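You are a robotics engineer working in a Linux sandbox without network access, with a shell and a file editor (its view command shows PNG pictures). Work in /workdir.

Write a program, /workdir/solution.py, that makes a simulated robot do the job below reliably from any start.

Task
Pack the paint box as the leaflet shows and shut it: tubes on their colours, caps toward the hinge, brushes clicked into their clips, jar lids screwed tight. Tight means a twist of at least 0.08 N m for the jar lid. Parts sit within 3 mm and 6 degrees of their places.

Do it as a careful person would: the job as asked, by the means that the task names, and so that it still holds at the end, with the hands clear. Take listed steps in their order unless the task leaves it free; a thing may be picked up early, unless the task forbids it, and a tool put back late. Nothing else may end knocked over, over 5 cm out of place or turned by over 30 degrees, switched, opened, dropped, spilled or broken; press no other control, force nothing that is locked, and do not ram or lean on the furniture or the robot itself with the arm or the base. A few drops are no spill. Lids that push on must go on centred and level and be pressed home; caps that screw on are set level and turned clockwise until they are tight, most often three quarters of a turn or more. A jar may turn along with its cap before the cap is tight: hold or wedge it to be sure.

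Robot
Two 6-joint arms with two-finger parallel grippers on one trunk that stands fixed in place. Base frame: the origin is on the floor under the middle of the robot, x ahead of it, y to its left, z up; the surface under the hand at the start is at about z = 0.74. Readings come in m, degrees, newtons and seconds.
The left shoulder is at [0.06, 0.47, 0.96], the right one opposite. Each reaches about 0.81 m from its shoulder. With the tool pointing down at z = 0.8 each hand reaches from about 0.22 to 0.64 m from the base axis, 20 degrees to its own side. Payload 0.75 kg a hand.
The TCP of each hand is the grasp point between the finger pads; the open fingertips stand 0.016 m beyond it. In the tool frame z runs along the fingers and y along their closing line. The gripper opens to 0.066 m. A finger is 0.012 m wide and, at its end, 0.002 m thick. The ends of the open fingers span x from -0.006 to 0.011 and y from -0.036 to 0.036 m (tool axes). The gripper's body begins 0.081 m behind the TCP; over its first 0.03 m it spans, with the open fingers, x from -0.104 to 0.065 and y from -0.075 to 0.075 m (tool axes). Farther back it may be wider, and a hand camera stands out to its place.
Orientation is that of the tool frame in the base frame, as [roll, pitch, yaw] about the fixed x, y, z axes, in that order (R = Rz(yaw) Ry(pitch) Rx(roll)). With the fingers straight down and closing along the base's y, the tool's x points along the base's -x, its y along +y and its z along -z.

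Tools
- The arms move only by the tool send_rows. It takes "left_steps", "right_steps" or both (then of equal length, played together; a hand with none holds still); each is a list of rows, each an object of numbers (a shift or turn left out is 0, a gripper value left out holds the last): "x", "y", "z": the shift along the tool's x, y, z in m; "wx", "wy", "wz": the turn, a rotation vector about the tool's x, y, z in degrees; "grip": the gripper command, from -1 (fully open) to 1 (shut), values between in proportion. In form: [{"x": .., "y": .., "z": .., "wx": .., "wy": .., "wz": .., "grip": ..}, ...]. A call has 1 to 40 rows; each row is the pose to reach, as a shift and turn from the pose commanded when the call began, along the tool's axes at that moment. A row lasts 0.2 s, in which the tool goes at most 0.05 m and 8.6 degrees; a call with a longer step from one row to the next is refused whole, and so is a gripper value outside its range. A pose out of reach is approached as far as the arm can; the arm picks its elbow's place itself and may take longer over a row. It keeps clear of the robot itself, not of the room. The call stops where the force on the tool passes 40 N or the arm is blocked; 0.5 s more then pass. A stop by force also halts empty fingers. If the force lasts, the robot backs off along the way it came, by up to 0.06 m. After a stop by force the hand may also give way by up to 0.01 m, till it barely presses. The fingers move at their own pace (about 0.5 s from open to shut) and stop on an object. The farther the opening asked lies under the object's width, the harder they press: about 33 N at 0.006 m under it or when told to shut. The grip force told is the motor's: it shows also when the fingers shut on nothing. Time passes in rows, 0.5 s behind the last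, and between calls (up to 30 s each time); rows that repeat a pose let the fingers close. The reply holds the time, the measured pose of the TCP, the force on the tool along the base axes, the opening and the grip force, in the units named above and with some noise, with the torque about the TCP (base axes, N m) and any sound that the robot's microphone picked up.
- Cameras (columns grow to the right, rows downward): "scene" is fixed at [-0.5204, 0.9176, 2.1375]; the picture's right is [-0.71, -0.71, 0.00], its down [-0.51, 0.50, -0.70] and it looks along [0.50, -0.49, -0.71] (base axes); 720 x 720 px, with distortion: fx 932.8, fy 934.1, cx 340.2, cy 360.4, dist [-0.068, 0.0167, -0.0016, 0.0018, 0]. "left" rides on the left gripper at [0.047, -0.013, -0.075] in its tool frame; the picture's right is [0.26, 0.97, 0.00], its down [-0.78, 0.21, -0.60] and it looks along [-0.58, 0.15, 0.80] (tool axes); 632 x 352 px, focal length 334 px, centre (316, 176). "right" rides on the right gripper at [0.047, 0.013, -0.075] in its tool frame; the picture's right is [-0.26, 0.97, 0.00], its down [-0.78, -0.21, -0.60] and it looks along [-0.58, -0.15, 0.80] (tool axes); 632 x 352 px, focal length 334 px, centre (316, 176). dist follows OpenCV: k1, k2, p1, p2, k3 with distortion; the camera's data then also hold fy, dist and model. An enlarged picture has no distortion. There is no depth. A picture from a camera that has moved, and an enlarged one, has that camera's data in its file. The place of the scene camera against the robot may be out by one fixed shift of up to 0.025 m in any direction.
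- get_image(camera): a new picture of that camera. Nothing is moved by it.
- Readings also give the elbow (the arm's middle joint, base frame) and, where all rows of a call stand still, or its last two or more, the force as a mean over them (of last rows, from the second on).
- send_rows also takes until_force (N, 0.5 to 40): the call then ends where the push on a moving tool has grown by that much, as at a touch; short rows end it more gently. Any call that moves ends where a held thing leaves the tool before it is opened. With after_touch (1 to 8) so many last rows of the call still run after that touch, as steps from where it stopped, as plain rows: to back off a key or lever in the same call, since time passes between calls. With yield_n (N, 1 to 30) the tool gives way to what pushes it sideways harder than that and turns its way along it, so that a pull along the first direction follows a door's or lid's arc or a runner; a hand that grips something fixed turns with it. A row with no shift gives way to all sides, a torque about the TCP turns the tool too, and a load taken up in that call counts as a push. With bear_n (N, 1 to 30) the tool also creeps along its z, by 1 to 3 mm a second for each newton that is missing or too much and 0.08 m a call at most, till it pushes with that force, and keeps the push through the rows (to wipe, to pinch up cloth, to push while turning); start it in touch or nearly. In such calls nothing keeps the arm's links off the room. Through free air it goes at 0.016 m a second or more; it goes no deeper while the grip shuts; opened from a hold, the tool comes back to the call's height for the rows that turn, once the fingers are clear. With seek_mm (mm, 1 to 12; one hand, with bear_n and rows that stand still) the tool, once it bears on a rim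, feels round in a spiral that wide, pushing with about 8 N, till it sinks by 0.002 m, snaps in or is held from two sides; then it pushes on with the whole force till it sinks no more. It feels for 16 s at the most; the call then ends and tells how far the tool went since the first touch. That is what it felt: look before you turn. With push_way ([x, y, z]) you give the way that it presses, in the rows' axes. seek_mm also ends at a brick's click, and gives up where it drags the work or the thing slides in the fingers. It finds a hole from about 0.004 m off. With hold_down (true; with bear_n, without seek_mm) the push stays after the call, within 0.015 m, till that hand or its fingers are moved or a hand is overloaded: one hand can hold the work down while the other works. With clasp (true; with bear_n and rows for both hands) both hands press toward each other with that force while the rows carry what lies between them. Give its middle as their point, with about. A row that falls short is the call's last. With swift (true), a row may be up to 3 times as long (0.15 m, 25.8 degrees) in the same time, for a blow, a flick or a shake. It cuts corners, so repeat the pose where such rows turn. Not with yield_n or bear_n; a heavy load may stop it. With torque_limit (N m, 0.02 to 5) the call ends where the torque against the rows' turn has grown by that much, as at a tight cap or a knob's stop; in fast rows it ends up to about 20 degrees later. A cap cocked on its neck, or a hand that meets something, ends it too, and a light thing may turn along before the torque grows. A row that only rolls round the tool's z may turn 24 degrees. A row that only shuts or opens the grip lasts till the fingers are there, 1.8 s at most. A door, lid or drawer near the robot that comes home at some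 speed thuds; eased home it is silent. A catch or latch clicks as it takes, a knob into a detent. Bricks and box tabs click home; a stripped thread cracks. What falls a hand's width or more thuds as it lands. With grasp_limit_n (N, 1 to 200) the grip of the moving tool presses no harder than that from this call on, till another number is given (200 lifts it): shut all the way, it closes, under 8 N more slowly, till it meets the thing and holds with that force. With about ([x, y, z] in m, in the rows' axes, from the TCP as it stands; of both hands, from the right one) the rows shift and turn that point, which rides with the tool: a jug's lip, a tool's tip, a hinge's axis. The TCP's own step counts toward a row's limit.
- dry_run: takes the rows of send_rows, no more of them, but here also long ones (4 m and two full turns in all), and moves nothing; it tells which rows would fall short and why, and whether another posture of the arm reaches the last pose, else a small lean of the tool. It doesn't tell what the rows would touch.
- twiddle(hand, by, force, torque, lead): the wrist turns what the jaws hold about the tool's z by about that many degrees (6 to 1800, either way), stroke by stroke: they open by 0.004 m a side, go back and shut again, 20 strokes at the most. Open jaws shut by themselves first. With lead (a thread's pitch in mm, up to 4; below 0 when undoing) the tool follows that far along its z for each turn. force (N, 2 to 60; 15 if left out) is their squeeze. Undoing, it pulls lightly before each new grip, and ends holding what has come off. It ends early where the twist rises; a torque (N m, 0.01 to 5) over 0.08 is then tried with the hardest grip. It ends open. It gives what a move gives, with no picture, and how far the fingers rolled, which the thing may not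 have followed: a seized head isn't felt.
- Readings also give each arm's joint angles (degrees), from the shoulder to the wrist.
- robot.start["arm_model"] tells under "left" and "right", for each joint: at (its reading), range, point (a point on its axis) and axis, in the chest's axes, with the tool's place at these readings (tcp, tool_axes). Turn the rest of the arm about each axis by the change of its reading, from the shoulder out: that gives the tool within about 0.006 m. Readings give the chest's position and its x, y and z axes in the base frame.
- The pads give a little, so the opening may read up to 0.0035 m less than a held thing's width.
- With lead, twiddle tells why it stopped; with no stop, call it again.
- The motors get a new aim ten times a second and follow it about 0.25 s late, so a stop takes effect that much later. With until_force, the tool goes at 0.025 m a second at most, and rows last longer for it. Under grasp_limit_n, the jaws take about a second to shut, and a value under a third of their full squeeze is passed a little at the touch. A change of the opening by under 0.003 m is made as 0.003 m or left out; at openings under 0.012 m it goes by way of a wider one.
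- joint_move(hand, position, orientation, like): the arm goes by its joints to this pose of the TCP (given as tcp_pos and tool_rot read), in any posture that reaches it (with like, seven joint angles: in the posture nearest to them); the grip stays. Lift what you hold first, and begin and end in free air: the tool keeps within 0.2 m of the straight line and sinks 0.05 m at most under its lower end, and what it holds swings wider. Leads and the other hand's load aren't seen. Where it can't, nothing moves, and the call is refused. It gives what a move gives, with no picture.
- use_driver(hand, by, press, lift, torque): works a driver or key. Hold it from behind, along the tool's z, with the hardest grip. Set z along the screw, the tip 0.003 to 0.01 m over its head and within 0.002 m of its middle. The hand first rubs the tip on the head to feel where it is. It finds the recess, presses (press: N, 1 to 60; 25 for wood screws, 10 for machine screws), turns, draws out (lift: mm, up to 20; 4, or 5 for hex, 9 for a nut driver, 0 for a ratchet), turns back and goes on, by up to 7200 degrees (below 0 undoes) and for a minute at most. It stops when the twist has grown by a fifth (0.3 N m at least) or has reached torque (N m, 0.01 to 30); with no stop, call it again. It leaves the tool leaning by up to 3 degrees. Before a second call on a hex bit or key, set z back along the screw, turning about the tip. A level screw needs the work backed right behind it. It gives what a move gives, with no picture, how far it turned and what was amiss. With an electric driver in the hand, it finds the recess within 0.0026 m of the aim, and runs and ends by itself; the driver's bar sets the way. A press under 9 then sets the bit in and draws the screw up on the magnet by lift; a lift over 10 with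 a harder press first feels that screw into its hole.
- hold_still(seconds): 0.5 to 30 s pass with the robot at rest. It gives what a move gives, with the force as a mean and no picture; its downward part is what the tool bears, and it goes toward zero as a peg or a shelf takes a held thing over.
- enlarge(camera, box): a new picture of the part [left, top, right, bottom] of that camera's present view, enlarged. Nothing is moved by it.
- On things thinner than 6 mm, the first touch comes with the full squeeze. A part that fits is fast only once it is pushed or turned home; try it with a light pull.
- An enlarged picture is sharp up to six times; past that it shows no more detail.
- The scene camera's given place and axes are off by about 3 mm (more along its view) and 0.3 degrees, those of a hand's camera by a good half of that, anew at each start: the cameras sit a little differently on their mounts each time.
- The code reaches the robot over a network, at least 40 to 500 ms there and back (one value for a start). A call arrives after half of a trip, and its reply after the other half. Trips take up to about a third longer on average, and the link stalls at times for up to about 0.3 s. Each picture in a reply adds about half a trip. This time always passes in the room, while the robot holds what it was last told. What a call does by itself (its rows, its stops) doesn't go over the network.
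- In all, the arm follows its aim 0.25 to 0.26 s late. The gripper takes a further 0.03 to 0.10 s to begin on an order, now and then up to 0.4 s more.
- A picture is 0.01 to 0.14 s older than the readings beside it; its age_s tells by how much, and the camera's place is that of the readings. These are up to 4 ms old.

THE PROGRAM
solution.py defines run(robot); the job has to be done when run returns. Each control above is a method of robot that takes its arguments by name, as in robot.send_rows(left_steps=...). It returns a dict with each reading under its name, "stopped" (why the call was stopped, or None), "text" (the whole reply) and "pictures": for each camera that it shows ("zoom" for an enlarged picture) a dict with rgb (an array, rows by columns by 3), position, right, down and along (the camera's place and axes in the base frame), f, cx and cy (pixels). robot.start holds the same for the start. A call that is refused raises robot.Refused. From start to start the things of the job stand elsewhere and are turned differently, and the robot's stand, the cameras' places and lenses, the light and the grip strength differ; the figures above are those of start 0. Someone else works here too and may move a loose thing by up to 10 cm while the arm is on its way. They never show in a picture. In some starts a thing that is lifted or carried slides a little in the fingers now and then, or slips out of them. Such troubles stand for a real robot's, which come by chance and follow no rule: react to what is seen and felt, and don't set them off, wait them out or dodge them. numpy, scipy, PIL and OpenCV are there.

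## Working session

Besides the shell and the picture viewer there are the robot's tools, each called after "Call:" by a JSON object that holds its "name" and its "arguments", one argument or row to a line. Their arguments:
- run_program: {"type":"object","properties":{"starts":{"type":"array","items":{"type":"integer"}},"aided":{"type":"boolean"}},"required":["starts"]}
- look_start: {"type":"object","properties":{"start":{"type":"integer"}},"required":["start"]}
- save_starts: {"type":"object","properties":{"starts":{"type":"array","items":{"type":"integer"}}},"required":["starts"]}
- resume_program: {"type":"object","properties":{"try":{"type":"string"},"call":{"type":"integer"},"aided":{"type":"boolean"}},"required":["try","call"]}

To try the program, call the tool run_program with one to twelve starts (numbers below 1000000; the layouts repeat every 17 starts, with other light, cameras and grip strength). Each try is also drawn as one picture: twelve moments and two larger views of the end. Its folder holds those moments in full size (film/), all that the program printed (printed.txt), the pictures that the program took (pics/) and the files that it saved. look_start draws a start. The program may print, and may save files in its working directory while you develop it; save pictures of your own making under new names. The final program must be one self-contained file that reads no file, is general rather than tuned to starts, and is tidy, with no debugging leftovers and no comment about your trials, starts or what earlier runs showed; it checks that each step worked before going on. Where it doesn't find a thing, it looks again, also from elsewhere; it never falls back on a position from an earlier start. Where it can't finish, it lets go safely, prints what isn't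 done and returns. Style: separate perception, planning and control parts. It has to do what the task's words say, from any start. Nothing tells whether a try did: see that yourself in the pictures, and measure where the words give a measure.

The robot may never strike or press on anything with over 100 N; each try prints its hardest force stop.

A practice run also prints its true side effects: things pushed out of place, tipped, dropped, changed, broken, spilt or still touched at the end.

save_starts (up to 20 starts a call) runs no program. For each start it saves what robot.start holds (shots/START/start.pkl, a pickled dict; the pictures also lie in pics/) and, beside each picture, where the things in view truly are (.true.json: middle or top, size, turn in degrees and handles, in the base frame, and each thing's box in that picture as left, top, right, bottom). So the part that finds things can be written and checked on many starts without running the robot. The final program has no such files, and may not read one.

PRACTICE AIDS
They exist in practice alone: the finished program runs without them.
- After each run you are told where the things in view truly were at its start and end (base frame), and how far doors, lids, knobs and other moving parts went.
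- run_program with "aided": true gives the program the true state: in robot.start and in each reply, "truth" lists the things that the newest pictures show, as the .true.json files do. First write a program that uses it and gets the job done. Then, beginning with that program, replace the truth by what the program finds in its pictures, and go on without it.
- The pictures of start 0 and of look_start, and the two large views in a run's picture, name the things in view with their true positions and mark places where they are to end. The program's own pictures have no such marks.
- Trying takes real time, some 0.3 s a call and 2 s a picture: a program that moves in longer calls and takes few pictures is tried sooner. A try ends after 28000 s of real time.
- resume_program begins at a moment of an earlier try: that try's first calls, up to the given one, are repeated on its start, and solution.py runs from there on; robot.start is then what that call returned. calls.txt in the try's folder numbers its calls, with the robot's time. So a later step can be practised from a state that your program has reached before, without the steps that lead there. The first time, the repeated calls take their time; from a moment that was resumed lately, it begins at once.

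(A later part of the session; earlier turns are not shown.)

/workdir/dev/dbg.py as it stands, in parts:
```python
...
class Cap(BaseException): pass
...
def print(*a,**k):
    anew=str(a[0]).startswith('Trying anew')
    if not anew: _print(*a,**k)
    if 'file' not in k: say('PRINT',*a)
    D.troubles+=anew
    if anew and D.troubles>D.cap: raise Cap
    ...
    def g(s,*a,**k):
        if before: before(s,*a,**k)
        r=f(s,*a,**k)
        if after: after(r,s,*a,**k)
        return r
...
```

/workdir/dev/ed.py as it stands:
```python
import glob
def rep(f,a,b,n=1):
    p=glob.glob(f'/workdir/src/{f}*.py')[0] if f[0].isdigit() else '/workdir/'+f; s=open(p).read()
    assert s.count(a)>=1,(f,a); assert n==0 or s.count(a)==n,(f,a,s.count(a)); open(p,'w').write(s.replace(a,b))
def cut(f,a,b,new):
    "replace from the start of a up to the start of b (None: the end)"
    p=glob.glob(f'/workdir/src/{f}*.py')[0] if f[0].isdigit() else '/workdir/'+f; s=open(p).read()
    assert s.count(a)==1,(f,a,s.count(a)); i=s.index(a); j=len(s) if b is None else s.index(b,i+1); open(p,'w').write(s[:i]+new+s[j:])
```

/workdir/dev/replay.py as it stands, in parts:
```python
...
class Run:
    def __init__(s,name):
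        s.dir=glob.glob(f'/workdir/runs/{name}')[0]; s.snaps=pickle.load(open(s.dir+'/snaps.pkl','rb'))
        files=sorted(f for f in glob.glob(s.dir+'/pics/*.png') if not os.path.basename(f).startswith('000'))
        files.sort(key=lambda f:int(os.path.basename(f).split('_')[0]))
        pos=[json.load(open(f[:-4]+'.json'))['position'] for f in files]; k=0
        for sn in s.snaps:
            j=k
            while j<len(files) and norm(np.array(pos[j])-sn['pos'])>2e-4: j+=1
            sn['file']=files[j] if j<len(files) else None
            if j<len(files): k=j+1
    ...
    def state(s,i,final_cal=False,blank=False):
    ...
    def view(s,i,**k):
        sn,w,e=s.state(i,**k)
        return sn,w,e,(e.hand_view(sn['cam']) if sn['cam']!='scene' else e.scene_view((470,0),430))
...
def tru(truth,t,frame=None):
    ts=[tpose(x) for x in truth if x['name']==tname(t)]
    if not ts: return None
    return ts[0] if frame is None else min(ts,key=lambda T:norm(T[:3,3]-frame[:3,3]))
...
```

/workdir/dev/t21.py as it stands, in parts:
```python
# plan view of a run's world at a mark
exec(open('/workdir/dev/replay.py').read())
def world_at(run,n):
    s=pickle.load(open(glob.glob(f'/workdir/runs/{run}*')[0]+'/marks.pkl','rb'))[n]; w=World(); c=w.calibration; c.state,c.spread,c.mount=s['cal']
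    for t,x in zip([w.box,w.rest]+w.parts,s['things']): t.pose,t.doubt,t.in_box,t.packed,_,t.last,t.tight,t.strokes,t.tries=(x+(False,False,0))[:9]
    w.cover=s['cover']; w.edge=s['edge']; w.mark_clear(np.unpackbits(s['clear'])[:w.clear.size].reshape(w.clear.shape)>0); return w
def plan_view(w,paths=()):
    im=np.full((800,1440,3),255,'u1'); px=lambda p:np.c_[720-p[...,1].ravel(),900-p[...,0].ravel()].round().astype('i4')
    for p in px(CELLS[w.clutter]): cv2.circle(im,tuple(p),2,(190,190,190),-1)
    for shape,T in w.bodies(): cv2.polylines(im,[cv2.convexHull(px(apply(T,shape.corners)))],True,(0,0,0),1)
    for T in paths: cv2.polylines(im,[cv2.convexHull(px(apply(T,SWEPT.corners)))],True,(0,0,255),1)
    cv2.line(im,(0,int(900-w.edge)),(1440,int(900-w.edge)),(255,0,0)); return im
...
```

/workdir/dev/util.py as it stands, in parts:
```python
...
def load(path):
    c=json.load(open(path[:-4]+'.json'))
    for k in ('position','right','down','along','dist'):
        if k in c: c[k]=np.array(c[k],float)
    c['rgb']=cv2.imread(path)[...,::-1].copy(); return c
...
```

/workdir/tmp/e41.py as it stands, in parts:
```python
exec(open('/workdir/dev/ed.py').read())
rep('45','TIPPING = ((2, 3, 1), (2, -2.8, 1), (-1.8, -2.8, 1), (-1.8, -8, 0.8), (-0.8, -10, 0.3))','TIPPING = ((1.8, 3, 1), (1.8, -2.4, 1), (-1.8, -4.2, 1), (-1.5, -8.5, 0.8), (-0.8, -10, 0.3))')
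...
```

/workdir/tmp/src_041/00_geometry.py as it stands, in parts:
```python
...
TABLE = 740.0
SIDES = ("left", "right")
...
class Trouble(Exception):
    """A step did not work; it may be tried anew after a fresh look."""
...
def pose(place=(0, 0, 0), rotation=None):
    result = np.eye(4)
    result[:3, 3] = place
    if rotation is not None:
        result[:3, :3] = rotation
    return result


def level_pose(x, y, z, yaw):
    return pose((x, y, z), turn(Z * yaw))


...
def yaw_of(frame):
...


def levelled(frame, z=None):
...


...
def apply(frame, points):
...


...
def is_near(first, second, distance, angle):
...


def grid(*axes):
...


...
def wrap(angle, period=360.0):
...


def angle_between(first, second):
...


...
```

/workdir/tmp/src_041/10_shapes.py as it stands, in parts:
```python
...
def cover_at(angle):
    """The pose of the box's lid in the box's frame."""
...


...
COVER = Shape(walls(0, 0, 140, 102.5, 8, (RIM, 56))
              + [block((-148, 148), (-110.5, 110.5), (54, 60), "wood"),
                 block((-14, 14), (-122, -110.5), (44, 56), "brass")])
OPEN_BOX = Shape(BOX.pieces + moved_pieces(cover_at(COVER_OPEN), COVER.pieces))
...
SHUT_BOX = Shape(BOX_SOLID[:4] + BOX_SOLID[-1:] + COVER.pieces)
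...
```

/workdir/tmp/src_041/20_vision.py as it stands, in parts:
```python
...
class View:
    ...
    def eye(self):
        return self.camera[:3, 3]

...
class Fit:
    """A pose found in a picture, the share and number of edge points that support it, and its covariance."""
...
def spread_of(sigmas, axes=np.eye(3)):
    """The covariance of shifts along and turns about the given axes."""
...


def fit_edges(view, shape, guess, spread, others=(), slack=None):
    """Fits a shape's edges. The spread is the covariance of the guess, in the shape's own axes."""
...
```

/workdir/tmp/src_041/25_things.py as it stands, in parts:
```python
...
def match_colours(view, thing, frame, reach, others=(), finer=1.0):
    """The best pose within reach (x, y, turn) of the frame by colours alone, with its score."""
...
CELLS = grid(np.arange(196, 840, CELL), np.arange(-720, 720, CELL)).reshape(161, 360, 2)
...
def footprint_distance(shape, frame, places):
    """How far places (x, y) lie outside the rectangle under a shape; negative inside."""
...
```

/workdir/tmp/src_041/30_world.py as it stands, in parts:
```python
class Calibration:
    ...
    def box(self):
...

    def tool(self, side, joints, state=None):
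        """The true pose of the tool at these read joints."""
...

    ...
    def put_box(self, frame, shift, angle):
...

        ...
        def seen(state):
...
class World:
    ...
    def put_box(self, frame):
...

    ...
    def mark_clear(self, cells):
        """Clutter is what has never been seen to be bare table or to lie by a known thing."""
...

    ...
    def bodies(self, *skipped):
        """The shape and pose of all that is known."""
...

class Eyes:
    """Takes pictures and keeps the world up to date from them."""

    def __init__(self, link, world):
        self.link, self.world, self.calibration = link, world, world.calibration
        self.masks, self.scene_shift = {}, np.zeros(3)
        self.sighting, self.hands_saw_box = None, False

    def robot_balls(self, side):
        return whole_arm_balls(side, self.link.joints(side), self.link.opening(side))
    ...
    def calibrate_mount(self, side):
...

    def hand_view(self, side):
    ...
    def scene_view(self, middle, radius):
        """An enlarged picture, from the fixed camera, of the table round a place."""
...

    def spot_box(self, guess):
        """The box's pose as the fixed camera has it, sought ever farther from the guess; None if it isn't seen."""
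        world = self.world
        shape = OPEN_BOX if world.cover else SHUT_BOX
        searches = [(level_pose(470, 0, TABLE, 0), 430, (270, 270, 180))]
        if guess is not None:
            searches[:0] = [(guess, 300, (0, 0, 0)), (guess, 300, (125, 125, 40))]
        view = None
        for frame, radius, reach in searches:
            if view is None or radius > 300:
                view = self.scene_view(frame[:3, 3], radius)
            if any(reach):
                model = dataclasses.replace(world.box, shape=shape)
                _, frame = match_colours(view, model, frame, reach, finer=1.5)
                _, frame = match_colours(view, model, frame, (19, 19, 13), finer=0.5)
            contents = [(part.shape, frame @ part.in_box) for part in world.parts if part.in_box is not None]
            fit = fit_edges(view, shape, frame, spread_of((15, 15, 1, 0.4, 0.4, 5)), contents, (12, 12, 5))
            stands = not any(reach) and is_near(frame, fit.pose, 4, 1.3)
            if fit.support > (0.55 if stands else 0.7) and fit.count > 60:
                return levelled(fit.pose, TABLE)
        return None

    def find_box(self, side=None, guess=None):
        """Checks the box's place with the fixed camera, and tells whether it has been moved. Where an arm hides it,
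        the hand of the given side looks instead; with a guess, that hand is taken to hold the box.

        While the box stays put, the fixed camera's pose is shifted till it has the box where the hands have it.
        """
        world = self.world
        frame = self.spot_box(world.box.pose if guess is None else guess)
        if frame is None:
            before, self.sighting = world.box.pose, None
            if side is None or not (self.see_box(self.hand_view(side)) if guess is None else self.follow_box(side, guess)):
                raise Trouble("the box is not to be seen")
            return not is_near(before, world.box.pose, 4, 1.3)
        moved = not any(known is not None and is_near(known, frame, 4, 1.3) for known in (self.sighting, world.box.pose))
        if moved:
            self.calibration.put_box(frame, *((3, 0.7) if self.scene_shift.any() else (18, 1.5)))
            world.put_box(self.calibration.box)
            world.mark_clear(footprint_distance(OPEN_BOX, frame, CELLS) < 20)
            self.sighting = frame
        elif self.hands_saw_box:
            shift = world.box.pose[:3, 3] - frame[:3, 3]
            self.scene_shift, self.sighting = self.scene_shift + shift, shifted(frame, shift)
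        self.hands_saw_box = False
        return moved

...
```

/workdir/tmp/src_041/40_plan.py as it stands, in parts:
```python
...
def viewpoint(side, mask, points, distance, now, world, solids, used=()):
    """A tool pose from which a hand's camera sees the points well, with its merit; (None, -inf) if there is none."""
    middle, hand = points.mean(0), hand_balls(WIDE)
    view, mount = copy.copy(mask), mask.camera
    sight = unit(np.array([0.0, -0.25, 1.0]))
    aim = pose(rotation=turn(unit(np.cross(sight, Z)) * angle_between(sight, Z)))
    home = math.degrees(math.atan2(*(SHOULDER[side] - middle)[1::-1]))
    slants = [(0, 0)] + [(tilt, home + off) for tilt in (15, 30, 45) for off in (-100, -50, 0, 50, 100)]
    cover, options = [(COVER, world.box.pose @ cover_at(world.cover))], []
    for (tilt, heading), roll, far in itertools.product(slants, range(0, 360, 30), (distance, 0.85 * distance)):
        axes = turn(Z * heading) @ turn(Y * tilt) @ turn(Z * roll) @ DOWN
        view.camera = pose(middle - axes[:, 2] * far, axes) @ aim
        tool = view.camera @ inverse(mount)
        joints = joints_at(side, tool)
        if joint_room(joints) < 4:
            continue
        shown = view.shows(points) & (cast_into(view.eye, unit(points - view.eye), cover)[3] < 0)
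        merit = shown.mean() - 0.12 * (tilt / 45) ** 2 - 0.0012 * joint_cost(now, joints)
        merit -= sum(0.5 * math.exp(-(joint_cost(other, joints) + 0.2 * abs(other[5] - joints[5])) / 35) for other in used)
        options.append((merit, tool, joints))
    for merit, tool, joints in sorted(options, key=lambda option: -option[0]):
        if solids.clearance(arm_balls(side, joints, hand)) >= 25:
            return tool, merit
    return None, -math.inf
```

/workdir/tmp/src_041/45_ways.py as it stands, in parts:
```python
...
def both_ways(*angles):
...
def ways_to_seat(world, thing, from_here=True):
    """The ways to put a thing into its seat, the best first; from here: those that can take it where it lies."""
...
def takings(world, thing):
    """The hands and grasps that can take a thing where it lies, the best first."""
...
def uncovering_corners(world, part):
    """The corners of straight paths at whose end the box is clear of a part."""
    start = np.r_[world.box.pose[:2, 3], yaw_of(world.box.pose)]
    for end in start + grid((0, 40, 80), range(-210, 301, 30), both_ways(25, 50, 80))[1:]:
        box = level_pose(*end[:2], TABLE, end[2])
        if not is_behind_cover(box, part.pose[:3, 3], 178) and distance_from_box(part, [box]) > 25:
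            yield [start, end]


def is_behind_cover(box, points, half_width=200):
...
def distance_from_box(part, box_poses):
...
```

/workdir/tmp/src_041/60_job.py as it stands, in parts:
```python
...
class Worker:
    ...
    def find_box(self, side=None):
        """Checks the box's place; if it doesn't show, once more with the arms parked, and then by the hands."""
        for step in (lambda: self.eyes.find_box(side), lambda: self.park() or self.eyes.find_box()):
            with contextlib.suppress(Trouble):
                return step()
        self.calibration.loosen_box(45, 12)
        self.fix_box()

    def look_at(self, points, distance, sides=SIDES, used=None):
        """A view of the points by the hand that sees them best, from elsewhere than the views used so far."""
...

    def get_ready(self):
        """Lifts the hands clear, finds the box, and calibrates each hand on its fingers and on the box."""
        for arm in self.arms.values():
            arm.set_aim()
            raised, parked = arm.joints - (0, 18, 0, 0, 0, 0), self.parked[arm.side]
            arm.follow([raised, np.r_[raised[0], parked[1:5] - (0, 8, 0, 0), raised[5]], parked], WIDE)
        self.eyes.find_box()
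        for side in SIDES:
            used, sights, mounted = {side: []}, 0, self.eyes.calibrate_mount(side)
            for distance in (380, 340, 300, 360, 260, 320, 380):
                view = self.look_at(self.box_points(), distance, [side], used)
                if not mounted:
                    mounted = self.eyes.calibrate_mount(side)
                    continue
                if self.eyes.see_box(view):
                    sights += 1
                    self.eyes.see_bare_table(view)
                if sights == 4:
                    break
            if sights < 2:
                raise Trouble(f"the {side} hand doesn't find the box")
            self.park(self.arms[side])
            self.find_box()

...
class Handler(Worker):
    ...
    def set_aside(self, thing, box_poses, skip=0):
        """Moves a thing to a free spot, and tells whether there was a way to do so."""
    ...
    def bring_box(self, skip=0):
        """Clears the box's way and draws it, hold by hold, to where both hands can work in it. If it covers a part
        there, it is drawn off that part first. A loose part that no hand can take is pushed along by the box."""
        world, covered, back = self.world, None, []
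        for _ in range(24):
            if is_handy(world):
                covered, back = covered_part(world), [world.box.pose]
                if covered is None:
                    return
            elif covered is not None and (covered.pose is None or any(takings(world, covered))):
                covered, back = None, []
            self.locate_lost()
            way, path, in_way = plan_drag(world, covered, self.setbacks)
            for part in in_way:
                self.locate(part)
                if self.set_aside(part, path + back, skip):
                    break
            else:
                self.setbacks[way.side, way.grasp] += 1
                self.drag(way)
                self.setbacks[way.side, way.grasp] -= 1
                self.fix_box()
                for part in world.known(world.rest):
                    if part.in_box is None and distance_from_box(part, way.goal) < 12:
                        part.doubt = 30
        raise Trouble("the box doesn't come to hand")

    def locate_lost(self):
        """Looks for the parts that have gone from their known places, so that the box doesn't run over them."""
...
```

View /workdir/tmp/a.png

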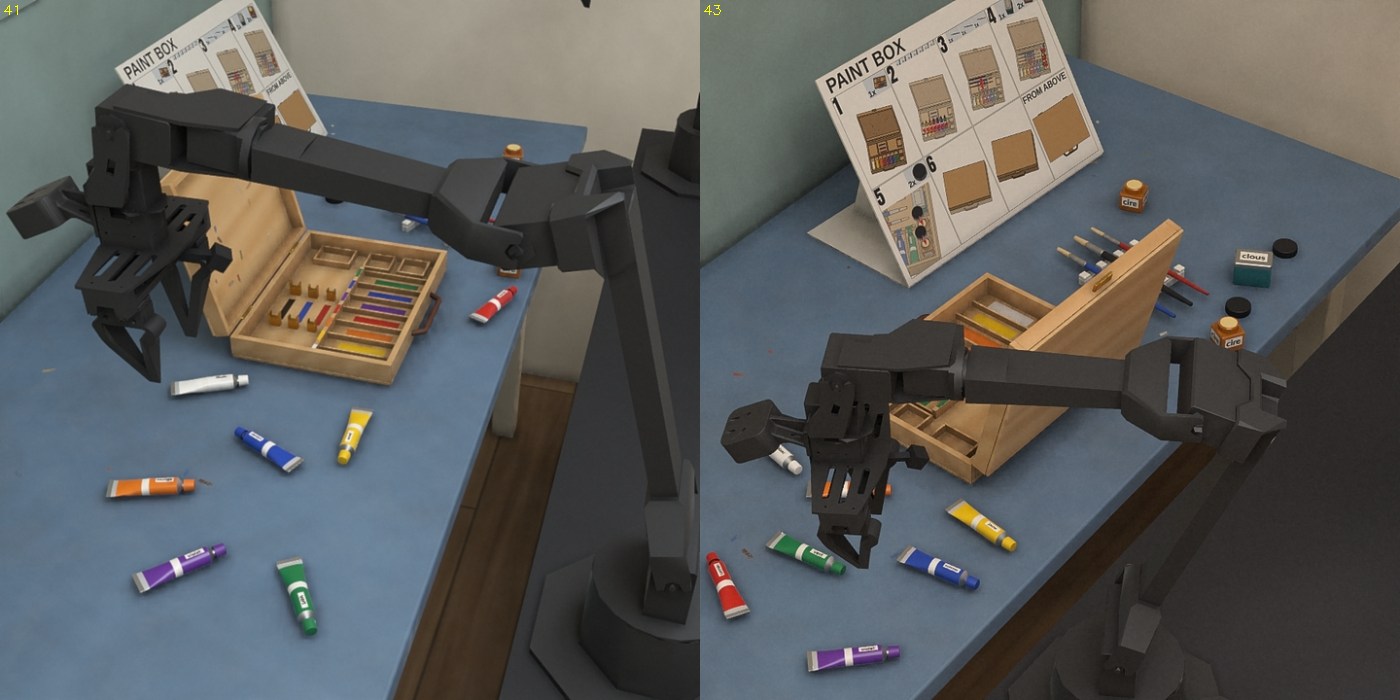

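```bash
cd /workdir && cat > dev/t36.py <<'EOF'
# first sight of the box by the scene camera: all runs
exec(open('/workdir/dev/replay.py').read())
def first(name):
    r=Run(name); i=[k for k,s in enumerate(r.snaps) if s['cam']=='scene'][0]
    sn,w,e,v=r.view(i); return r,sn,w,e,v
for d in sorted(sum((glob.glob('/workdir/runs/'+a) for a in sys.argv[1:]),[])):
    try: r,sn,w,e,v=first(os.path.basename(d))
    except Exception as x: print(d[-12:],'skip',repr(x)[:50]); continue
    if w.box.pose is not None: continue
    T=tru(sn['truth'],w.box) if sn.get('truth') else None
    out=[]; t=time.time()
    for yaw in range(0,360,60):
        s,f=match_colours(v,w.box,level_pose(470,0,TABLE,yaw),(270,270,30),finer=1.5)
        s,f=match_colours(v,w.box,f,(19,19,13),finer=.5)
        sup=[]
        for k in range(3):
            fit=fit_edges(v,OPEN_BOX,f,spread_of((15,15,1,.4,.4,5)),[],(12,12,5)); f=levelled(fit.pose,TABLE); sup.append(round(fit.support,2))
        out.append((sup[-1],round(s,2),sup,fit.count,None if T is None else np.r_[(f-T)[:2,3],wrap(yaw_of(f)-yaw_of(T))].round()))
    out.sort(key=lambda o:-o[0]); print(d[-12:],*['%s %s %s %s |'%(o[1],list(map(float,o[2])),o[3],o[4]) for o in out[:2]],'%.0fs'%(time.time()-t),v.eye.round())
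EOF
(python3 dev/t36.py '042_*' > tmp/a.txt 2>&1 & python3 dev/t36.py '041_*' '039_start9' > tmp/b.txt 2>&1; wait); cat tmp/a.txt tmp/b.txt | cut -c1-200
```

```text
/042_start35 0.76 [0.96, 0.96, 0.97] 585 [-5. -2.  0.] | 0.76 [0.96, 0.97, 0.96] 585 [-5. -2.  0.] | 11s [ 206. -620. 1762.]
/042_start37 0.53 [0.44, 0.95, 0.95] 464 [-8. -1.  0.] | 0.74 [0.94, 0.95, 0.94] 465 [-8. -1.  0.] | 11s [ 257. -650. 1682.]
/042_start38 0.66 [0.95, 0.95, 0.95] 570 [-8.  3.  0.] | 0.75 [0.95, 0.95, 0.95] 570 [-8.  3.  0.] | 8s [ -50.  750. 1935.]
/042_start39 0.74 [0.98, 0.98, 0.98] 659 [16. 11. -1.] | 0.49 [0.23, 0.28, 0.64] 630 [15. 13.  1.] | 10s [  94.  166. 1911.]
/042_start40 0.76 [0.99, 0.98, 0.98] 527 [  4. -19.   0.] | 0.8 [0.98, 0.98, 0.98] 527 [  4. -19.   0.] | 12s [  73. -479. 1735.]
/042_start41 0.64 [0.94, 0.94, 0.94] 520 [-19. -10.   0.] | 0.65 [0.66, 0.94, 0.94] 533 [-19. -10.   0.] | 10s [  94. 1097. 1584.]
/042_start42 0.68 [0.93, 0.93, 0.93] 494 [ -3. -27.  -0.] | 0.68 [0.93, 0.93, 0.93] 494 [ -3. -27.  -0.] | 11s [ 208. 1487. 1844.]
/042_start43 0.32 [0.91, 0.91, 0.91] 296 [-5. 17.  0.] | 0.31 [0.16, 0.18, 0.18] 548 [-140. -108. -123.] | 9s [-549. 1484. 2277.]
/042_start44 0.6 [0.96, 0.96, 0.96] 498 [12. -8.  0.] | 0.77 [0.97, 0.95, 0.95] 504 [12. -8.  0.] | 10s [-276. 1070. 2204.]
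/042_start45 0.72 [0.93, 0.94, 0.91] 482 [ 2. 15. -0.] | 0.72 [0.93, 0.94, 0.91] 482 [ 2. 15. -0.] | 11s [ 150. -516. 1601.]
/042_start48 0.76 [0.99, 0.99, 1.0] 391 [ -9. -10.  -0.] | 0.54 [0.22, 0.19, 0.18] 224 [44.  6. 36.] | 12s [-330. 1055. 2151.]
/042_start50 0.75 [0.97, 0.97, 0.97] 667 [12. 21. -0.] | 0.54 [0.26, 0.31, 0.37] 702 [ 6.  8. -7.] | 12s [-140.  -84. 2146.]
s/039_start9 0.23 [0.3, 0.29, 0.3] 133 [ 156. -342.  -97.] | 0.23 [0.23, 0.23, 0.25] 250 [  59. -325. -164.] | 10s [ 204.  869. 1382.]
/041_start17 0.74 [0.97, 0.98, 0.98] 613 [-13.  -5.  -0.] | 0.72 [0.97, 0.98, 0.97] 613 [-13.  -5.  -0.] | 12s [ 153. -525. 1740.]
/041_start18 0.77 [0.95, 0.95, 0.95] 590 [ -1. -10.  -0.] | 0.78 [0.95, 0.95, 0.94] 593 [ -1. -10.  -0.] | 10s [ 154. -611. 1755.]
/041_start19 0.77 [0.95, 0.95, 0.95] 546 [-4.  0.  0.] | 0.76 [0.95, 0.95, 0.95] 546 [-4.  0.  0.] | 11s [ 237.  705. 1580.]
/041_start20 0.72 [0.92, 0.93, 0.93] 464 [ 0. -5.  0.] | 0.55 [0.3, 0.42, 0.92] 468 [ 0. -5.  0.] | 13s [ 299. -651. 1692.]
/041_start22 0.74 [0.98, 0.98, 0.98] 632 [ 9. 13. -1.] | 0.38 [0.2, 0.23, 0.21] 656 [-35.  94. -41.] | 10s [ 144. -315. 1898.]
/041_start23 0.72 [0.99, 0.99, 0.99] 609 [  5. -17.   0.] | 0.76 [0.99, 0.99, 0.99] 609 [  5. -17.   0.] | 11s [  45. -696. 2030.]
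/041_start25 0.73 [0.94, 0.94, 0.94] 545 [ 19. -16.  -0.] | 0.71 [0.94, 0.94, 0.94] 545 [ 19. -16.  -0.] | 11s [ 123. 1040. 2312.]
/041_start26 0.71 [0.95, 0.96, 0.96] 544 [-11.  -5.   0.] | 0.71 [0.95, 0.96, 0.96] 544 [-11.  -5.   0.] | 11s [ 118.  790. 1960.]
/041_start29 0.75 [0.92, 0.91, 0.91] 527 [-16.   5.   1.] | 0.76 [0.92, 0.91, 0.91] 526 [-16.   5.   1.] | 12s [ 246. -552. 1618.]
/041_start31 0.77 [0.99, 0.98, 0.99] 487 [ -1. -15.   0.] | 0.62 [0.47, 0.99, 0.99] 487 [ -1. -15.  -0.] | 12s [-416.  917. 2199.]
/041_start32 0.74 [0.92, 0.92, 0.92] 547 [-13.  15.  -0.] | 0.75 [0.92, 0.92, 0.92] 548 [-13.  15.  -0.] | 7s [  83. -538. 1676.]
/041_start33 0.76 [0.96, 0.96, 0.96] 606 [-15.   8.  -0.] | 0.41 [0.29, 0.35, 0.93] 617 [-15.   8.  -0.] | 6s [  75. -440. 2156.]
```

```bash
cd /workdir && python3 - <<'EOF'
exec(open('dev/ed.py').read())
cut('30','    def spot_box(self, guess):','    def find_box(self, side=None, guess=None):','''    def search_box(self, view, frame, reach, sigmas):
        """The best fit of the box within reach (x, y, turn) of a frame. A full turn is searched sector by sector."""
        world, fits = self.world, []
        model = dataclasses.replace(world.box, shape=OPEN_BOX if world.cover else SHUT_BOX)
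        for yaw in range(0, 360, 60) if reach[2] == 180 else (0,):
            fit = Fit(frame @ level_pose(0, 0, 0, yaw))
            if any(reach):
                _, guess = match_colours(view, model, fit.pose, (*reach[:2], min(reach[2], 36)), finer=1.5)
                fit = Fit(match_colours(view, model, guess, (19, 19, 13), finer=0.5)[1])
            for _ in range(1 + any(reach)):
                contents = [(part.shape, fit.pose @ part.in_box) for part in world.parts if part.in_box is not None]
                fit = fit_edges(view, model.shape, fit.pose, spread_of(sigmas), contents, (12, 12, 5))
            fits.append(fit)
        return max(fits, key=lambda fit: fit.support * (fit.count > 60))

    def spot_box(self, guess):
        """The box's pose as the fixed camera has it, sought ever farther from the guess; None if it isn't seen."""
        searches, view = [(TABLE_MIDDLE, 430, ANYWHERE)], None
        if guess is not None:
            searches[:0] = [(guess, 300, (0, 0, 0)), (guess, 300, (125, 125, 36))]
        for frame, radius, reach in searches:
            if view is None or radius > 300:
                view = self.scene_view(frame[:3, 3], radius)
            fit = self.search_box(view, frame, reach, (15, 15, 1, 0.4, 0.4, 5))
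            stands = not any(reach) and is_near(frame, fit.pose, 4, 1.3)
            if fit.support > (0.55 if stands else 0.7) and fit.count > 60:
                return levelled(fit.pose, TABLE)
        return None

    def seek_box(self, view):
        """Whether the box is found anywhere in a hand's view; its place is only roughly known then."""
        fit = self.search_box(view, TABLE_MIDDLE, ANYWHERE, (25, 25, 20, 3, 3, 6))
        if fit.support < 0.66 or fit.count <= 60:
            return False
        self.calibration.put_box(fit.pose, 30, 5)
        self.world.put_box(self.calibration.box)
        self.world.mark_clear(footprint_distance(OPEN_BOX, fit.pose, CELLS) < 0)
        return True

''')
rep('30','''class Eyes:
''','''TABLE_MIDDLE, ANYWHERE = level_pose(470, 0, TABLE, 0), (270, 270, 180)


class Eyes:
''')
rep('40','''    cover, options = [(COVER, world.box.pose @ cover_at(world.cover))], []''','''    cover, options = [body for body in world.bodies() if body[0] is COVER], []''')
EOF
cat > dev/t36.py <<'EOF'
# first sight of the box by a hand: blank calibration
exec(open('/workdir/dev/replay.py').read())
for d in sorted(sum((glob.glob('/workdir/runs/'+a) for a in sys.argv[1:]),[])):
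    r=Run(os.path.basename(d)); idx=[k for k,s in enumerate(r.snaps) if s['cam']!='scene'][:8]; out=[]
    for i in (idx[:2]+idx[5:7]):
        sn,w,e=r.state(i); T=tru(sn['truth'],w.box); w.box.pose=None; w.calibration.state[:]=0; v=e.hand_view(sn['cam']); t=time.time()
        fit=e.search_box(v,TABLE_MIDDLE,ANYWHERE,(25,25,20,3,3,6)); f=fit.pose
        out.append('%s z%.0f %.2f %d %s'%(sn['cam'][0],v.eye[2],fit.support,fit.count,None if T is None else np.r_[(f-T)[:2,3],wrap(yaw_of(f)-yaw_of(T))].round().astype(int)))
    print(d[-12:],' | '.join(out),'%.0fs'%(time.time()-t),flush=True)
EOF
(python3 dev/t36.py '042_start[34][57890]' > tmp/a.txt 2>&1 & python3 dev/t36.py '041_start2*' '042_start4[24]' > tmp/b.txt 2>&1; wait); cat tmp/a.txt tmp/b.txt | cut -c1-200
```

```text
/042_start35 l z1135 0.03 75 [ 34 429  53] | l z1121 0.93 658 [ 4 21  0] | r z1135 0.23 71 [  84 -264  -47] | r z1124 0.97 798 [4 1 0] 13s
/042_start37 l z1134 0.02 87 [-74 297  32] | l z1125 0.96 807 [-1  6 -1] | r z1134 0.21 145 [ -21 -304 -115] | r z1026 0.28 652 [-2 37 -8] 12s
/042_start38 l z1138 0.04 196 [-32 474  44] | l z1119 0.92 409 [15 21 -3] | r z1135 0.07 163 [ -46 -318 -147] | r z1123 0.95 810 [-9 -5 -1] 11s
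/042_start39 l z1136 0.49 71 [-131  243   81] | l z1122 0.96 749 [4 7 0] | r z1134 0.12 260 [-129 -400  -47] | r z1027 0.49 390 [-17  -8  -4] 8s
/042_start40 l z1136 0.25 12 [-169  328  -99] | l z1120 0.96 831 [  2 -10   1] | r z1135 0.23 299 [-105 -328  126] | r z1085 0.92 836 [ 0  3 -1] 11s
/042_start45 l z1135 0.15 243 [  2 213 -41] | l z1122 0.97 675 [-5 -6  0] | r z1137 0.36 251 [ -47 -543  -48] | r z1121 0.95 743 [ 10 -16   0] 11s
/042_start48 l z1133 0.07 14 [-90 282 -34] | l z1127 0.98 784 [-3 -5 -1] | r z1135 0.02 237 [ -64 -422   35] | r z1084 0.99 776 [ 4  6 -2] 11s
/041_start20 l z1134 0.14 85 [-48 294  40] | l z1126 0.98 819 [ 0  6 -1] | r z1135 0.22 159 [-100 -314  139] | r z1024 0.56 121 [  85 -168 -154] 12s
/041_start22 l z1135 0.33 63 [-119  242   83] | l z1123 0.92 729 [2 7 0] | r z1134 0.09 168 [ -62 -417 -133] | r z1026 0.28 435 [-4 -9 -7] 10s
/041_start23 l z1136 0.18 266 [ -28  443 -136] | l z1123 0.95 834 [  2 -10   1] | r z1134 0.21 335 [-103 -330  128] | r z1124 0.97 704 [-3  2 -1] 11s
/041_start25 l z1135 0.24 215 [-206  408  -26] | l z1118 0.94 796 [ -4 -15   4] | r z1135 0.25 28 [ -27 -249 -116] | r z1121 0.89 462 [ -8 -17   1] 10s
/041_start26 l z1134 0.12 69 [  2 326 -62] | l z1124 0.98 780 [  7 -12   0] | r z1135 0.07 301 [-129 -469  119] | r z1122 0.91 681 [-9 -3 -1] 10s
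/041_start29 l z1134 0.10 176 [141 337 122] | l z1122 0.98 715 [ 7  1 -2] | r z1135 0.02 281 [  29 -476  -69] | r z1085 0.21 422 [  73   22 -110] 11s
/042_start42 l z1134 0.01 175 [-133  460  141] | l z1124 0.96 814 [ -5 -13   4] | r z1136 0.20 92 [ -75 -225   18] | r z1121 0.77 452 [ -8 -15   1] 7s
/042_start44 l z1138 0.20 85 [-31 375  36] | l z1119 0.97 823 [23  4 -3] | r z1134 0.26 329 [ -97 -416  119] | r z1086 0.94 798 [-1  9 -2] 5s
```

```bash
cd /workdir && python3 - <<'EOF'
exec(open('dev/ed.py').read())
rep('60','''        self.eyes.find_box()
        for side in SIDES:
            used, sights''','''        self.first_sight()
        for side in SIDES:
            used, sights''')
rep('60','''    def get_ready(self):''','''    def first_sight(self):
        """Finds the box with the fixed camera, or else from high up with those of the hands."""
        with contextlib.suppress(Trouble):
            self.eyes.find_box()
            return
        points, used = apply(TABLE_MIDDLE, grid((-90, 0, 90), (-120, 0, 120), (60,))), {side: [] for side in SIDES}
        for side in SIDES * 3:
            self.eyes.calibrate_mount(side)
            if self.eyes.seek_box(self.look_at(points, 440, [side], used)):
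                return
        raise Trouble("the box is not to be seen")

    def get_ready(self):''')
EOF
cat dev/seg.sh; dev/seg.sh 042_start48 100 200 150 | grep -v "^\[[0-9]*\] *\(settle\|move\|follow\)" | head -70
```

```text
#!/bin/bash
# seg.sh RUNDIRPREFIX from to [width]
awk -F'[][]' -v a=$2 -v b=$3 '$2+0>=a && $2+0<=b' /workdir/runs/$1*/log.txt | sed 's/  */ /g' | cut -c1-${4:-170}
[100] boxfit None 0.89 367 [-2.9 12.4 0.4 -0.2 -0.1 5.7] err [ 0.3 -1.6 0.4 -0.4]
[100] box moved [548.7 116.5]
[101] ! send_rows ['stopped in row 7 (left hand): the arm was blocked; the commanded pose is now the measured one']
[102] boxfit None 0.90 405 [ 0.2 2.2 0.5 -0.1 -0.1 -0.3] err [ 0.9 -0.8 0.5 -0.3]
[102] box moved [553.3 114.6]
[104] grip 51.0 -> 51.2
[106] boxfit None 0.91 433 [ 0.3 -0.5 0.8 -0.2 -0. -0. ] err [-0.5 -1.2 0.8 -0.4]
[106] dragged [553.3 114.6] -77
[108] boxfit left 0.99 702 [-0.1 -0.5 0.2 -0. -0. 0.2] err [-0.7 -0.8 0.2 -0.1]
[108] drag left [-26. -16. 10.5] 6 [355. 60.] -90
[110] boxfit None 0.92 564 [ 0.5 0.2 0.7 -0.1 -0.1 -0.2] err [-0.3 -1.3 0.7 -0.4]
[111] boxfit left 0.95 690 [ 0.4 0.1 -0.1 0. -0.1 0. ] err [-0.4 -1.2 -0.1 -0.1]
[115] boxfit None 0.93 511 [-0.2 -0.1 0.7 -0.2 -0. -0.2] err [-0.7 -0.8 0.7 -0.4]
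[116] boxfit left 0.96 544 [ 0.1 0.1 -0.1 0. 0. -0.1] err [-0.4 -1.2 -0.1 -0.2]
[120] grip 0.0 -> 0.0
[120] PRINT Trying anew: the hand has missed the box.
[120] recover eback (most recent call last): File "solution.py", line 2630, in pack self.bring_box(skip) ~~~~~~~~~~~~~~^^^^^^ File "solution.py", line
[121] grip 8.0 -> 7.9
[125] boxfit None 0.93 574 [ 0. -0. 0.7 -0.2 -0.1 -0.2] err [-0.5 -1.1 0.7 -0.4]
[125] ===== pack white tube 2 t=310 real=542
[125] drag left [ 7. -65. 10.5] 6 [355. 60.] -90
[127] boxfit None 0.92 478 [-0.1 0. 0.6 -0.2 -0. -0.2] err [-0.5 -1. 0.6 -0.3]
[128] boxfit left 0.96 801 [-0.2 0.5 0. 0. 0. -0. ] err [ 0. -0.8 0. -0.2]
[131] boxfit None 0.92 460 [ 0. -0. 0.6 -0.1 -0. -0.2] err [-0.4 -1.1 0.6 -0.3]
[132] boxfit left 0.95 583 [-0.1 0.4 -0.1 0. 0. -0. ] err [ 0. -0.9 -0.1 -0.2]
[134] grip 0.0 -> 35.8
[136] boxfit None 0.92 464 [-0.2 1.9 0.6 -0.1 -0. 0. ] err [ 0.6 -1.1 0.6 -0.3]
[136] box moved [530. 115.1]
[138] boxfit None 0.92 451 [-0.5 2.9 0.6 -0.2 -0. 0.5] err [ 0.2 -0.4 0.6 0.1]
[138] box moved [498.7 107.6]
[140] boxfit None 0.91 646 [-0.9 4. 0.5 -0.2 -0. 0.7] err [ 0.2 -0.4 0.5 -0.7]
[140] box moved [464.7 98.5]
[142] boxfit None 0.91 619 [-1.1 3.5 0.5 -0.2 -0.1 1.1] err [ 0.5 -0.1 0.5 -0.5]
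[142] box moved [433.1 89.3]
[144] boxfit None 0.91 585 [-2.2 3.8 0.5 -0.2 -0.1 1.3] err [-0. 0.4 0.5 -0.3]
[144] box moved [400.6 80.5]
[146] boxfit None 0.89 503 [ 0.1 1.7 0.4 -0.2 0. 0.2] err [-0.3 0.3 0.4 0.1]
[146] box moved [366.4 69.8]
[148] grip 51.0 -> 50.8
[150] boxfit None 0.88 484 [ 1. -2.2 0.4 -0.2 0. -0.3] err [-0.4 0.2 0.4 -0.2]
[150] dragged [366.4 69.8] -87
[152] boxfit left 0.99 749 [ 0.9 -2.2 -0.1 -0. 0. -0.2] err [-0.4 0.2 -0.1 -0.1]
[152] drag left [ 7. -16. 10.5] 2 [404.6 69. ] -62
[154] boxfit None 0.93 437 [ 0.2 -0.4 0.5 -0.2 -0. -0.2] err [-0.5 0.2 0.5 -0.3]
[155] boxfit left 0.99 581 [ 0.4 0.3 -0.1 0.1 0. -0.1] err [ 0.2 0.1 -0.1 -0.1]
[158] boxfit None 0.93 459 [-0.2 -0.2 0.5 -0.2 -0. -0.2] err [-0.1 0.5 0.5 -0.3]
[159] boxfit left 0.99 874 [-0.1 0.1 -0.1 0.1 0. 0.1] err [ 0.2 0.4 -0.1 -0. ]
[161] grip 0.0 -> 35.8
[163] boxfit None 0.90 439 [ 1.4 -2.4 0.6 -0.2 0. -7.1] err [ 0.5 -0.2 0.6 -0.8]
[163] box moved [375.1 65.1]
[165] boxfit None 0.91 408 [ 2.1 3.9 0.5 -0.2 -0. -7.8] err [-0. -0.4 0.5 -0.1]
[165] box moved [397.3 59.5]
[167] boxfit None 0.91 371 [ 0.1 -0. 0.3 -0.3 -0. -0.2] err [-0. -0.3 0.3 -0.5]
[167] box moved [404.6 65.4]
[169] grip 51.0 -> 50.8
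[171] boxfit None 0.90 401 [ 0.2 1. 0.3 -0.2 -0.1 1. ] err [ 0. -0.2 0.3 -0.6]
[171] dragged [404.6 65.4] -65
[173] boxfit left 0.98 877 [ 0.4 1. -0.2 0. -0. 1.3] err [ 0.1 -0.4 -0.2 -0.2]
[173] drag left [ 7. -16. 10.5] 2 [355. 60.] -90
[175] boxfit None 0.89 412 [-0.3 0.4 0.3 -0.2 -0. -0.1] err [ 0.1 -0.2 0.3 -0.5]
[176] boxfit left 0.98 630 [-0.8 0.6 -0.1 0.1 0. -0.1] err [-0. 0.3 -0.1 -0.5]
[179] boxfit None 0.89 400 [ 0.5 -0.3 0.2 -0.2 -0. -0.1] err [-0.2 -0.6 0.2 -0.5]
[180] boxfit left 0.98 486 [ 0. -0.2 -0.2 0. -0. 0. ] err [-0.4 -0.2 -0.2 -0.4]
[183] grip 0.0 -> 35.8
[185] boxfit None 0.88 408 [-1.1 1.1 0.3 -0.2 -0.1 4. ] err [-0.1 -0.3 0.3 -0.3]
[185] box moved [387.9 70.3]
[187] boxfit None 0.89 431 [-2.5 1.8 0.3 -0.2 0. 7.3] err [ 0.7 0.5 0.3 -0.6]
[187] box moved [365.2 70.6]
[189] boxfit None 0.89 420 [-0.9 0.3 0.3 -0.2 0. 2.7] err [-0.3 -0.4 0.3 -0.3]
[189] box moved [359.3 66.7]
```

```bash
cd /workdir && dev/seg.sh 042_start48 0 99 130 | grep -v "boxfit\|settle\|box moved" | cut -c1-130 | head -50; dev/seg.sh 042_start48 190 300 130 | grep "drag\|aside\|=====" | head -20
```

```text
[32] ===== ready t=104 real=114
[42] surveyed edge 228.0 box [520.6 58.5] white tube:6 yellow tube:6 orange tube:6 red tube:6 purple tube:12 blue tube:7 green tub
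[42] ===== pack white tube 0 t=164 real=285
[42] aside white tube
[42] take white tube left [434. 311.5 749.4] tilt 0 [-22. 31. 106. -0. 43. -65.]
[45] ok white tube sup 0.94 n 108 col 0.77 sh 0.52 [433.5 313.2 749.3] err [ 0.5 -0.8 0.3 -0.1] 0 2.600835897504463
[49] NO white tube sup 0.00 n 154 col 0.01 sh 0.59 [433.3 313.1 749.7] err [ 5.3 81.1 0.7 -7.1] 0 None
[49] NO white tube sup 0.00 n 152 col 0.01 sh 0.65 [420.5 327. 750. ] err [ -7.5 95. 1. -16.7] 0 None
[49] still_shows False white tube
[49] PRINT Trying anew: the white tube is not where it was.
[49] recover "solution.py", line 2492, in set_aside self.take(way) ~~~~~~~~~^^^^^ File "solution.py", line 2941, in g r=f(s,*a,**k
[52] ===== pack white tube 1 t=189 real=334
[56] aside white tube
[56] take white tube left [428.4 230.5 749.3] tilt 38 [-14. 41. 100. -49. 55. -24.]
[58] ok white tube sup 0.90 n 125 col 0.75 sh 0.50 [428. 230.6 749.3] err [ 0. -1.4 0.3 -0. ] 0 3.0352751356113776
[62] ok white tube sup 0.88 n 173 col 0.77 sh 0.61 [428. 230.6 749.3] err [-0. -1.4 0.3 -0.1] 0 1.6388869124422294
[66] grip 0.0 -> 20.6
[69] held 0.74 204 [ 1.4 -0.2 -0.7 -0. -0.9 0.2] est [275.7 433.3 36. 21.5] true [275.5 434.4 34.5 22. ] tilt 6
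[72] grip 26.4 -> 26.6
[73] released [274.5 434.6 -8.5 22. ] tilt 0
[76] ok white tube sup 0.89 n 131 col 0.78 sh 0.57 [610.4 460. 749.3] err [ 1.4 -2. 0.3 -0.2] 0 3.1741464926908676
[76] aside blue tube
[76] drag left [-92. -16. 10.5] 8 [530. 100.] -90
[86] grip 0.0 -> 35.8
[197] dragged [356.9 66.1] -87
[199] drag left [ 7. -16. 10.5] 2 [396.7 66.2] -62
[223] dragged [396.1 62. ] -65
[225] drag left [ 7. -16. 10.5] 2 [355. 60.] -90
[247] dragged [358.8 64.1] -88
[249] drag left [ 7. -16. 10.5] 2 [398.4 63.6] -63
[269] dragged [396.3 61.8] -64
[271] drag left [ 7. -16. 10.5] 2 [355. 60.] -90
[297] dragged [357.4 64.4] -87
[299] drag left [ 7. -16. 10.5] 2 [397.2 63.7] -62
```

```bash
cd /workdir && python3 - <<'EOF'
exec(open('dev/ed.py').read())
rep('45','''    for end in start + grid((0, 40, 80), range(-210, 301, 30), both_ways(25, 50, 80))[1:]:
        box = level_pose(*end[:2], TABLE, end[2])
        if not is_behind_cover(box, part.pose[:3, 3], 178) and distance_from_box(part, [box]) > 25:
            yield [start, end]''','''    for end in start + grid((0, 40, 80), range(-210, 301, 30), both_ways(25, 50, 80)):
        box = level_pose(*end[:2], TABLE, end[2])
        if any(end != start) and not is_behind_cover(box, part.pose[:3, 3]) and distance_from_box(part, [box]) > 25:
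            yield [start, end]''')
rep('60','''            elif covered is not None and (covered.pose is None or any(takings(world, covered))):
                covered, back = None, []
            self.locate_lost()''','''            elif covered is not None and (covered.pose is None or self.set_aside(covered, [world.box.pose] + back, skip)):
                covered, back = None, []
            self.locate_lost()''')
EOF
dev/seg.sh 042_start42 595 617 170 | grep -v "boxfit" | cut -c1-170 | head -30; cat > dev/t35.py <<'EOF'
src=open('/workdir/dev/t25.py').read().split("if __name__=='__main__'")[0]; exec(src)
run='042_start42'
ms=sorted(pickle.load(open(glob.glob(f'/workdir/runs/{run}*')[0]+'/marks.pkl','rb')))
w=world_at(run,ms[-1])
for p in w.jars+w.lids:
    print(p,p.packed,None if p.pose is None else p.pose[:3,3].round(),p.doubt)
    print('takings',[(s,round(g.cost,1),round(angle_between(g.tool[:3,2],-Z))) for s,g in itertools.islice(takings(w,p),10)])
    print('onward',[(x.side,round(x.grasp.cost,1)) for x in itertools.islice(ways_to_seat(w,p,from_here=False),6)])
cv2.imwrite('/workdir/tmp/a.png',cv2.resize(plan_view(w),None,fx=.75,fy=.75,interpolation=cv2.INTER_AREA))
EOF
python3 dev/t35.py 2>&1 | cut -c1-250
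```

```text
[597] held 0.70 159 [ 0.6 -0.3 0.2 0.1 0.3 -0.2] est [-0.1 1.5 43.5 0.4] true [-0.8 2.2 44. 0. ] tilt 1
[600] settled [-0.1 0.3 0. ] 0.3
[601] held 0.51 185 [ 0. -0. 0. 0.1 0. 0.1] est [-0.5 0.3 22.6 0.1] true [-0.9 0.2 23. -1. ] tilt 0
[604] settled [-0.2 -0.4 -0.7] 0.1
[604] tip_in
[605] settled [-0.3 0.1 0.3] 0.1
[606] settled [0.2 0.2 0.4] 0.2
[608] height [-2.1 1.4 0.3]
[609] height [0.4 0.3 0.2]
[609] lowered True [0.4 0.3 0.2]
[610] grip 39.2 -> 39.2
[613] ok jar sup 0.94 n 111 col 0.64 sh 0.96 [385.7 -76. 766. ] err [ 3.7 6. -0. 0.7]
[613] packed jar True (array([-0.5, -0.1, -0. , 0. ]), 0) true [-0.9 0.2 0. 0. ] tilt 0
[613] ===== pack jar 0 t=1189 real=1683
[613] aside jar
[613] PRINT Trying anew: there is no way to move the jar.
[613] recover Traceback (most recent call last): File "solution.py", line 2617, in attempt if step(*arguments, count): ~~~~^^^^^^^^^^^^^^^^^^^ File "solution.py", line 29
[616] ===== pack jar 1 t=1192 real=1689
[616] aside jar
[616] PRINT Trying anew: there is no way to move the jar.
[616] recover Traceback (most recent call last): File "solution.py", line 2617, in attempt if step(*arguments, count): ~~~~^^^^^^^^^^^^^^^^^^^ File "solution.py", line 29
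jar True [386. -76. 766.] 3.0468700561863358
takings [('right', 0.0, 0), ('right', 0.0, 0), ('right', 0.2, 8), ('right', 0.2, 8), ('right', 0.2, 8), ('right', 0.2, 8), ('right', 0.6, 16), ('right', 0.6, 16), ('right', 0.6, 16), ('right', 0.6, 16)]
onward [('right', 0.0), ('right', 0.0), ('right', 0.0), ('right', 0.0), ('right', 0.0), ('right', 0.0)]
jar False [ 566. -571.  758.] 12.0
takings []
onward [('right', 0.0), ('right', 0.0), ('right', 0.0), ('right', 0.0), ('right', 0.0), ('right', 0.0)]
lid False [ 509. -475.  745.] 12.0
takings []
onward [('right', 0.0), ('right', 0.0), ('right', 0.0), ('right', 0.0), ('right', 0.0), ('right', 0.0)]
lid False [ 405. -537.  745.] 12.0
takings []
onward [('right', 0.0), ('right', 0.0), ('right', 0.0), ('right', 0.0), ('right', 0.0), ('right', 0.0)]
```

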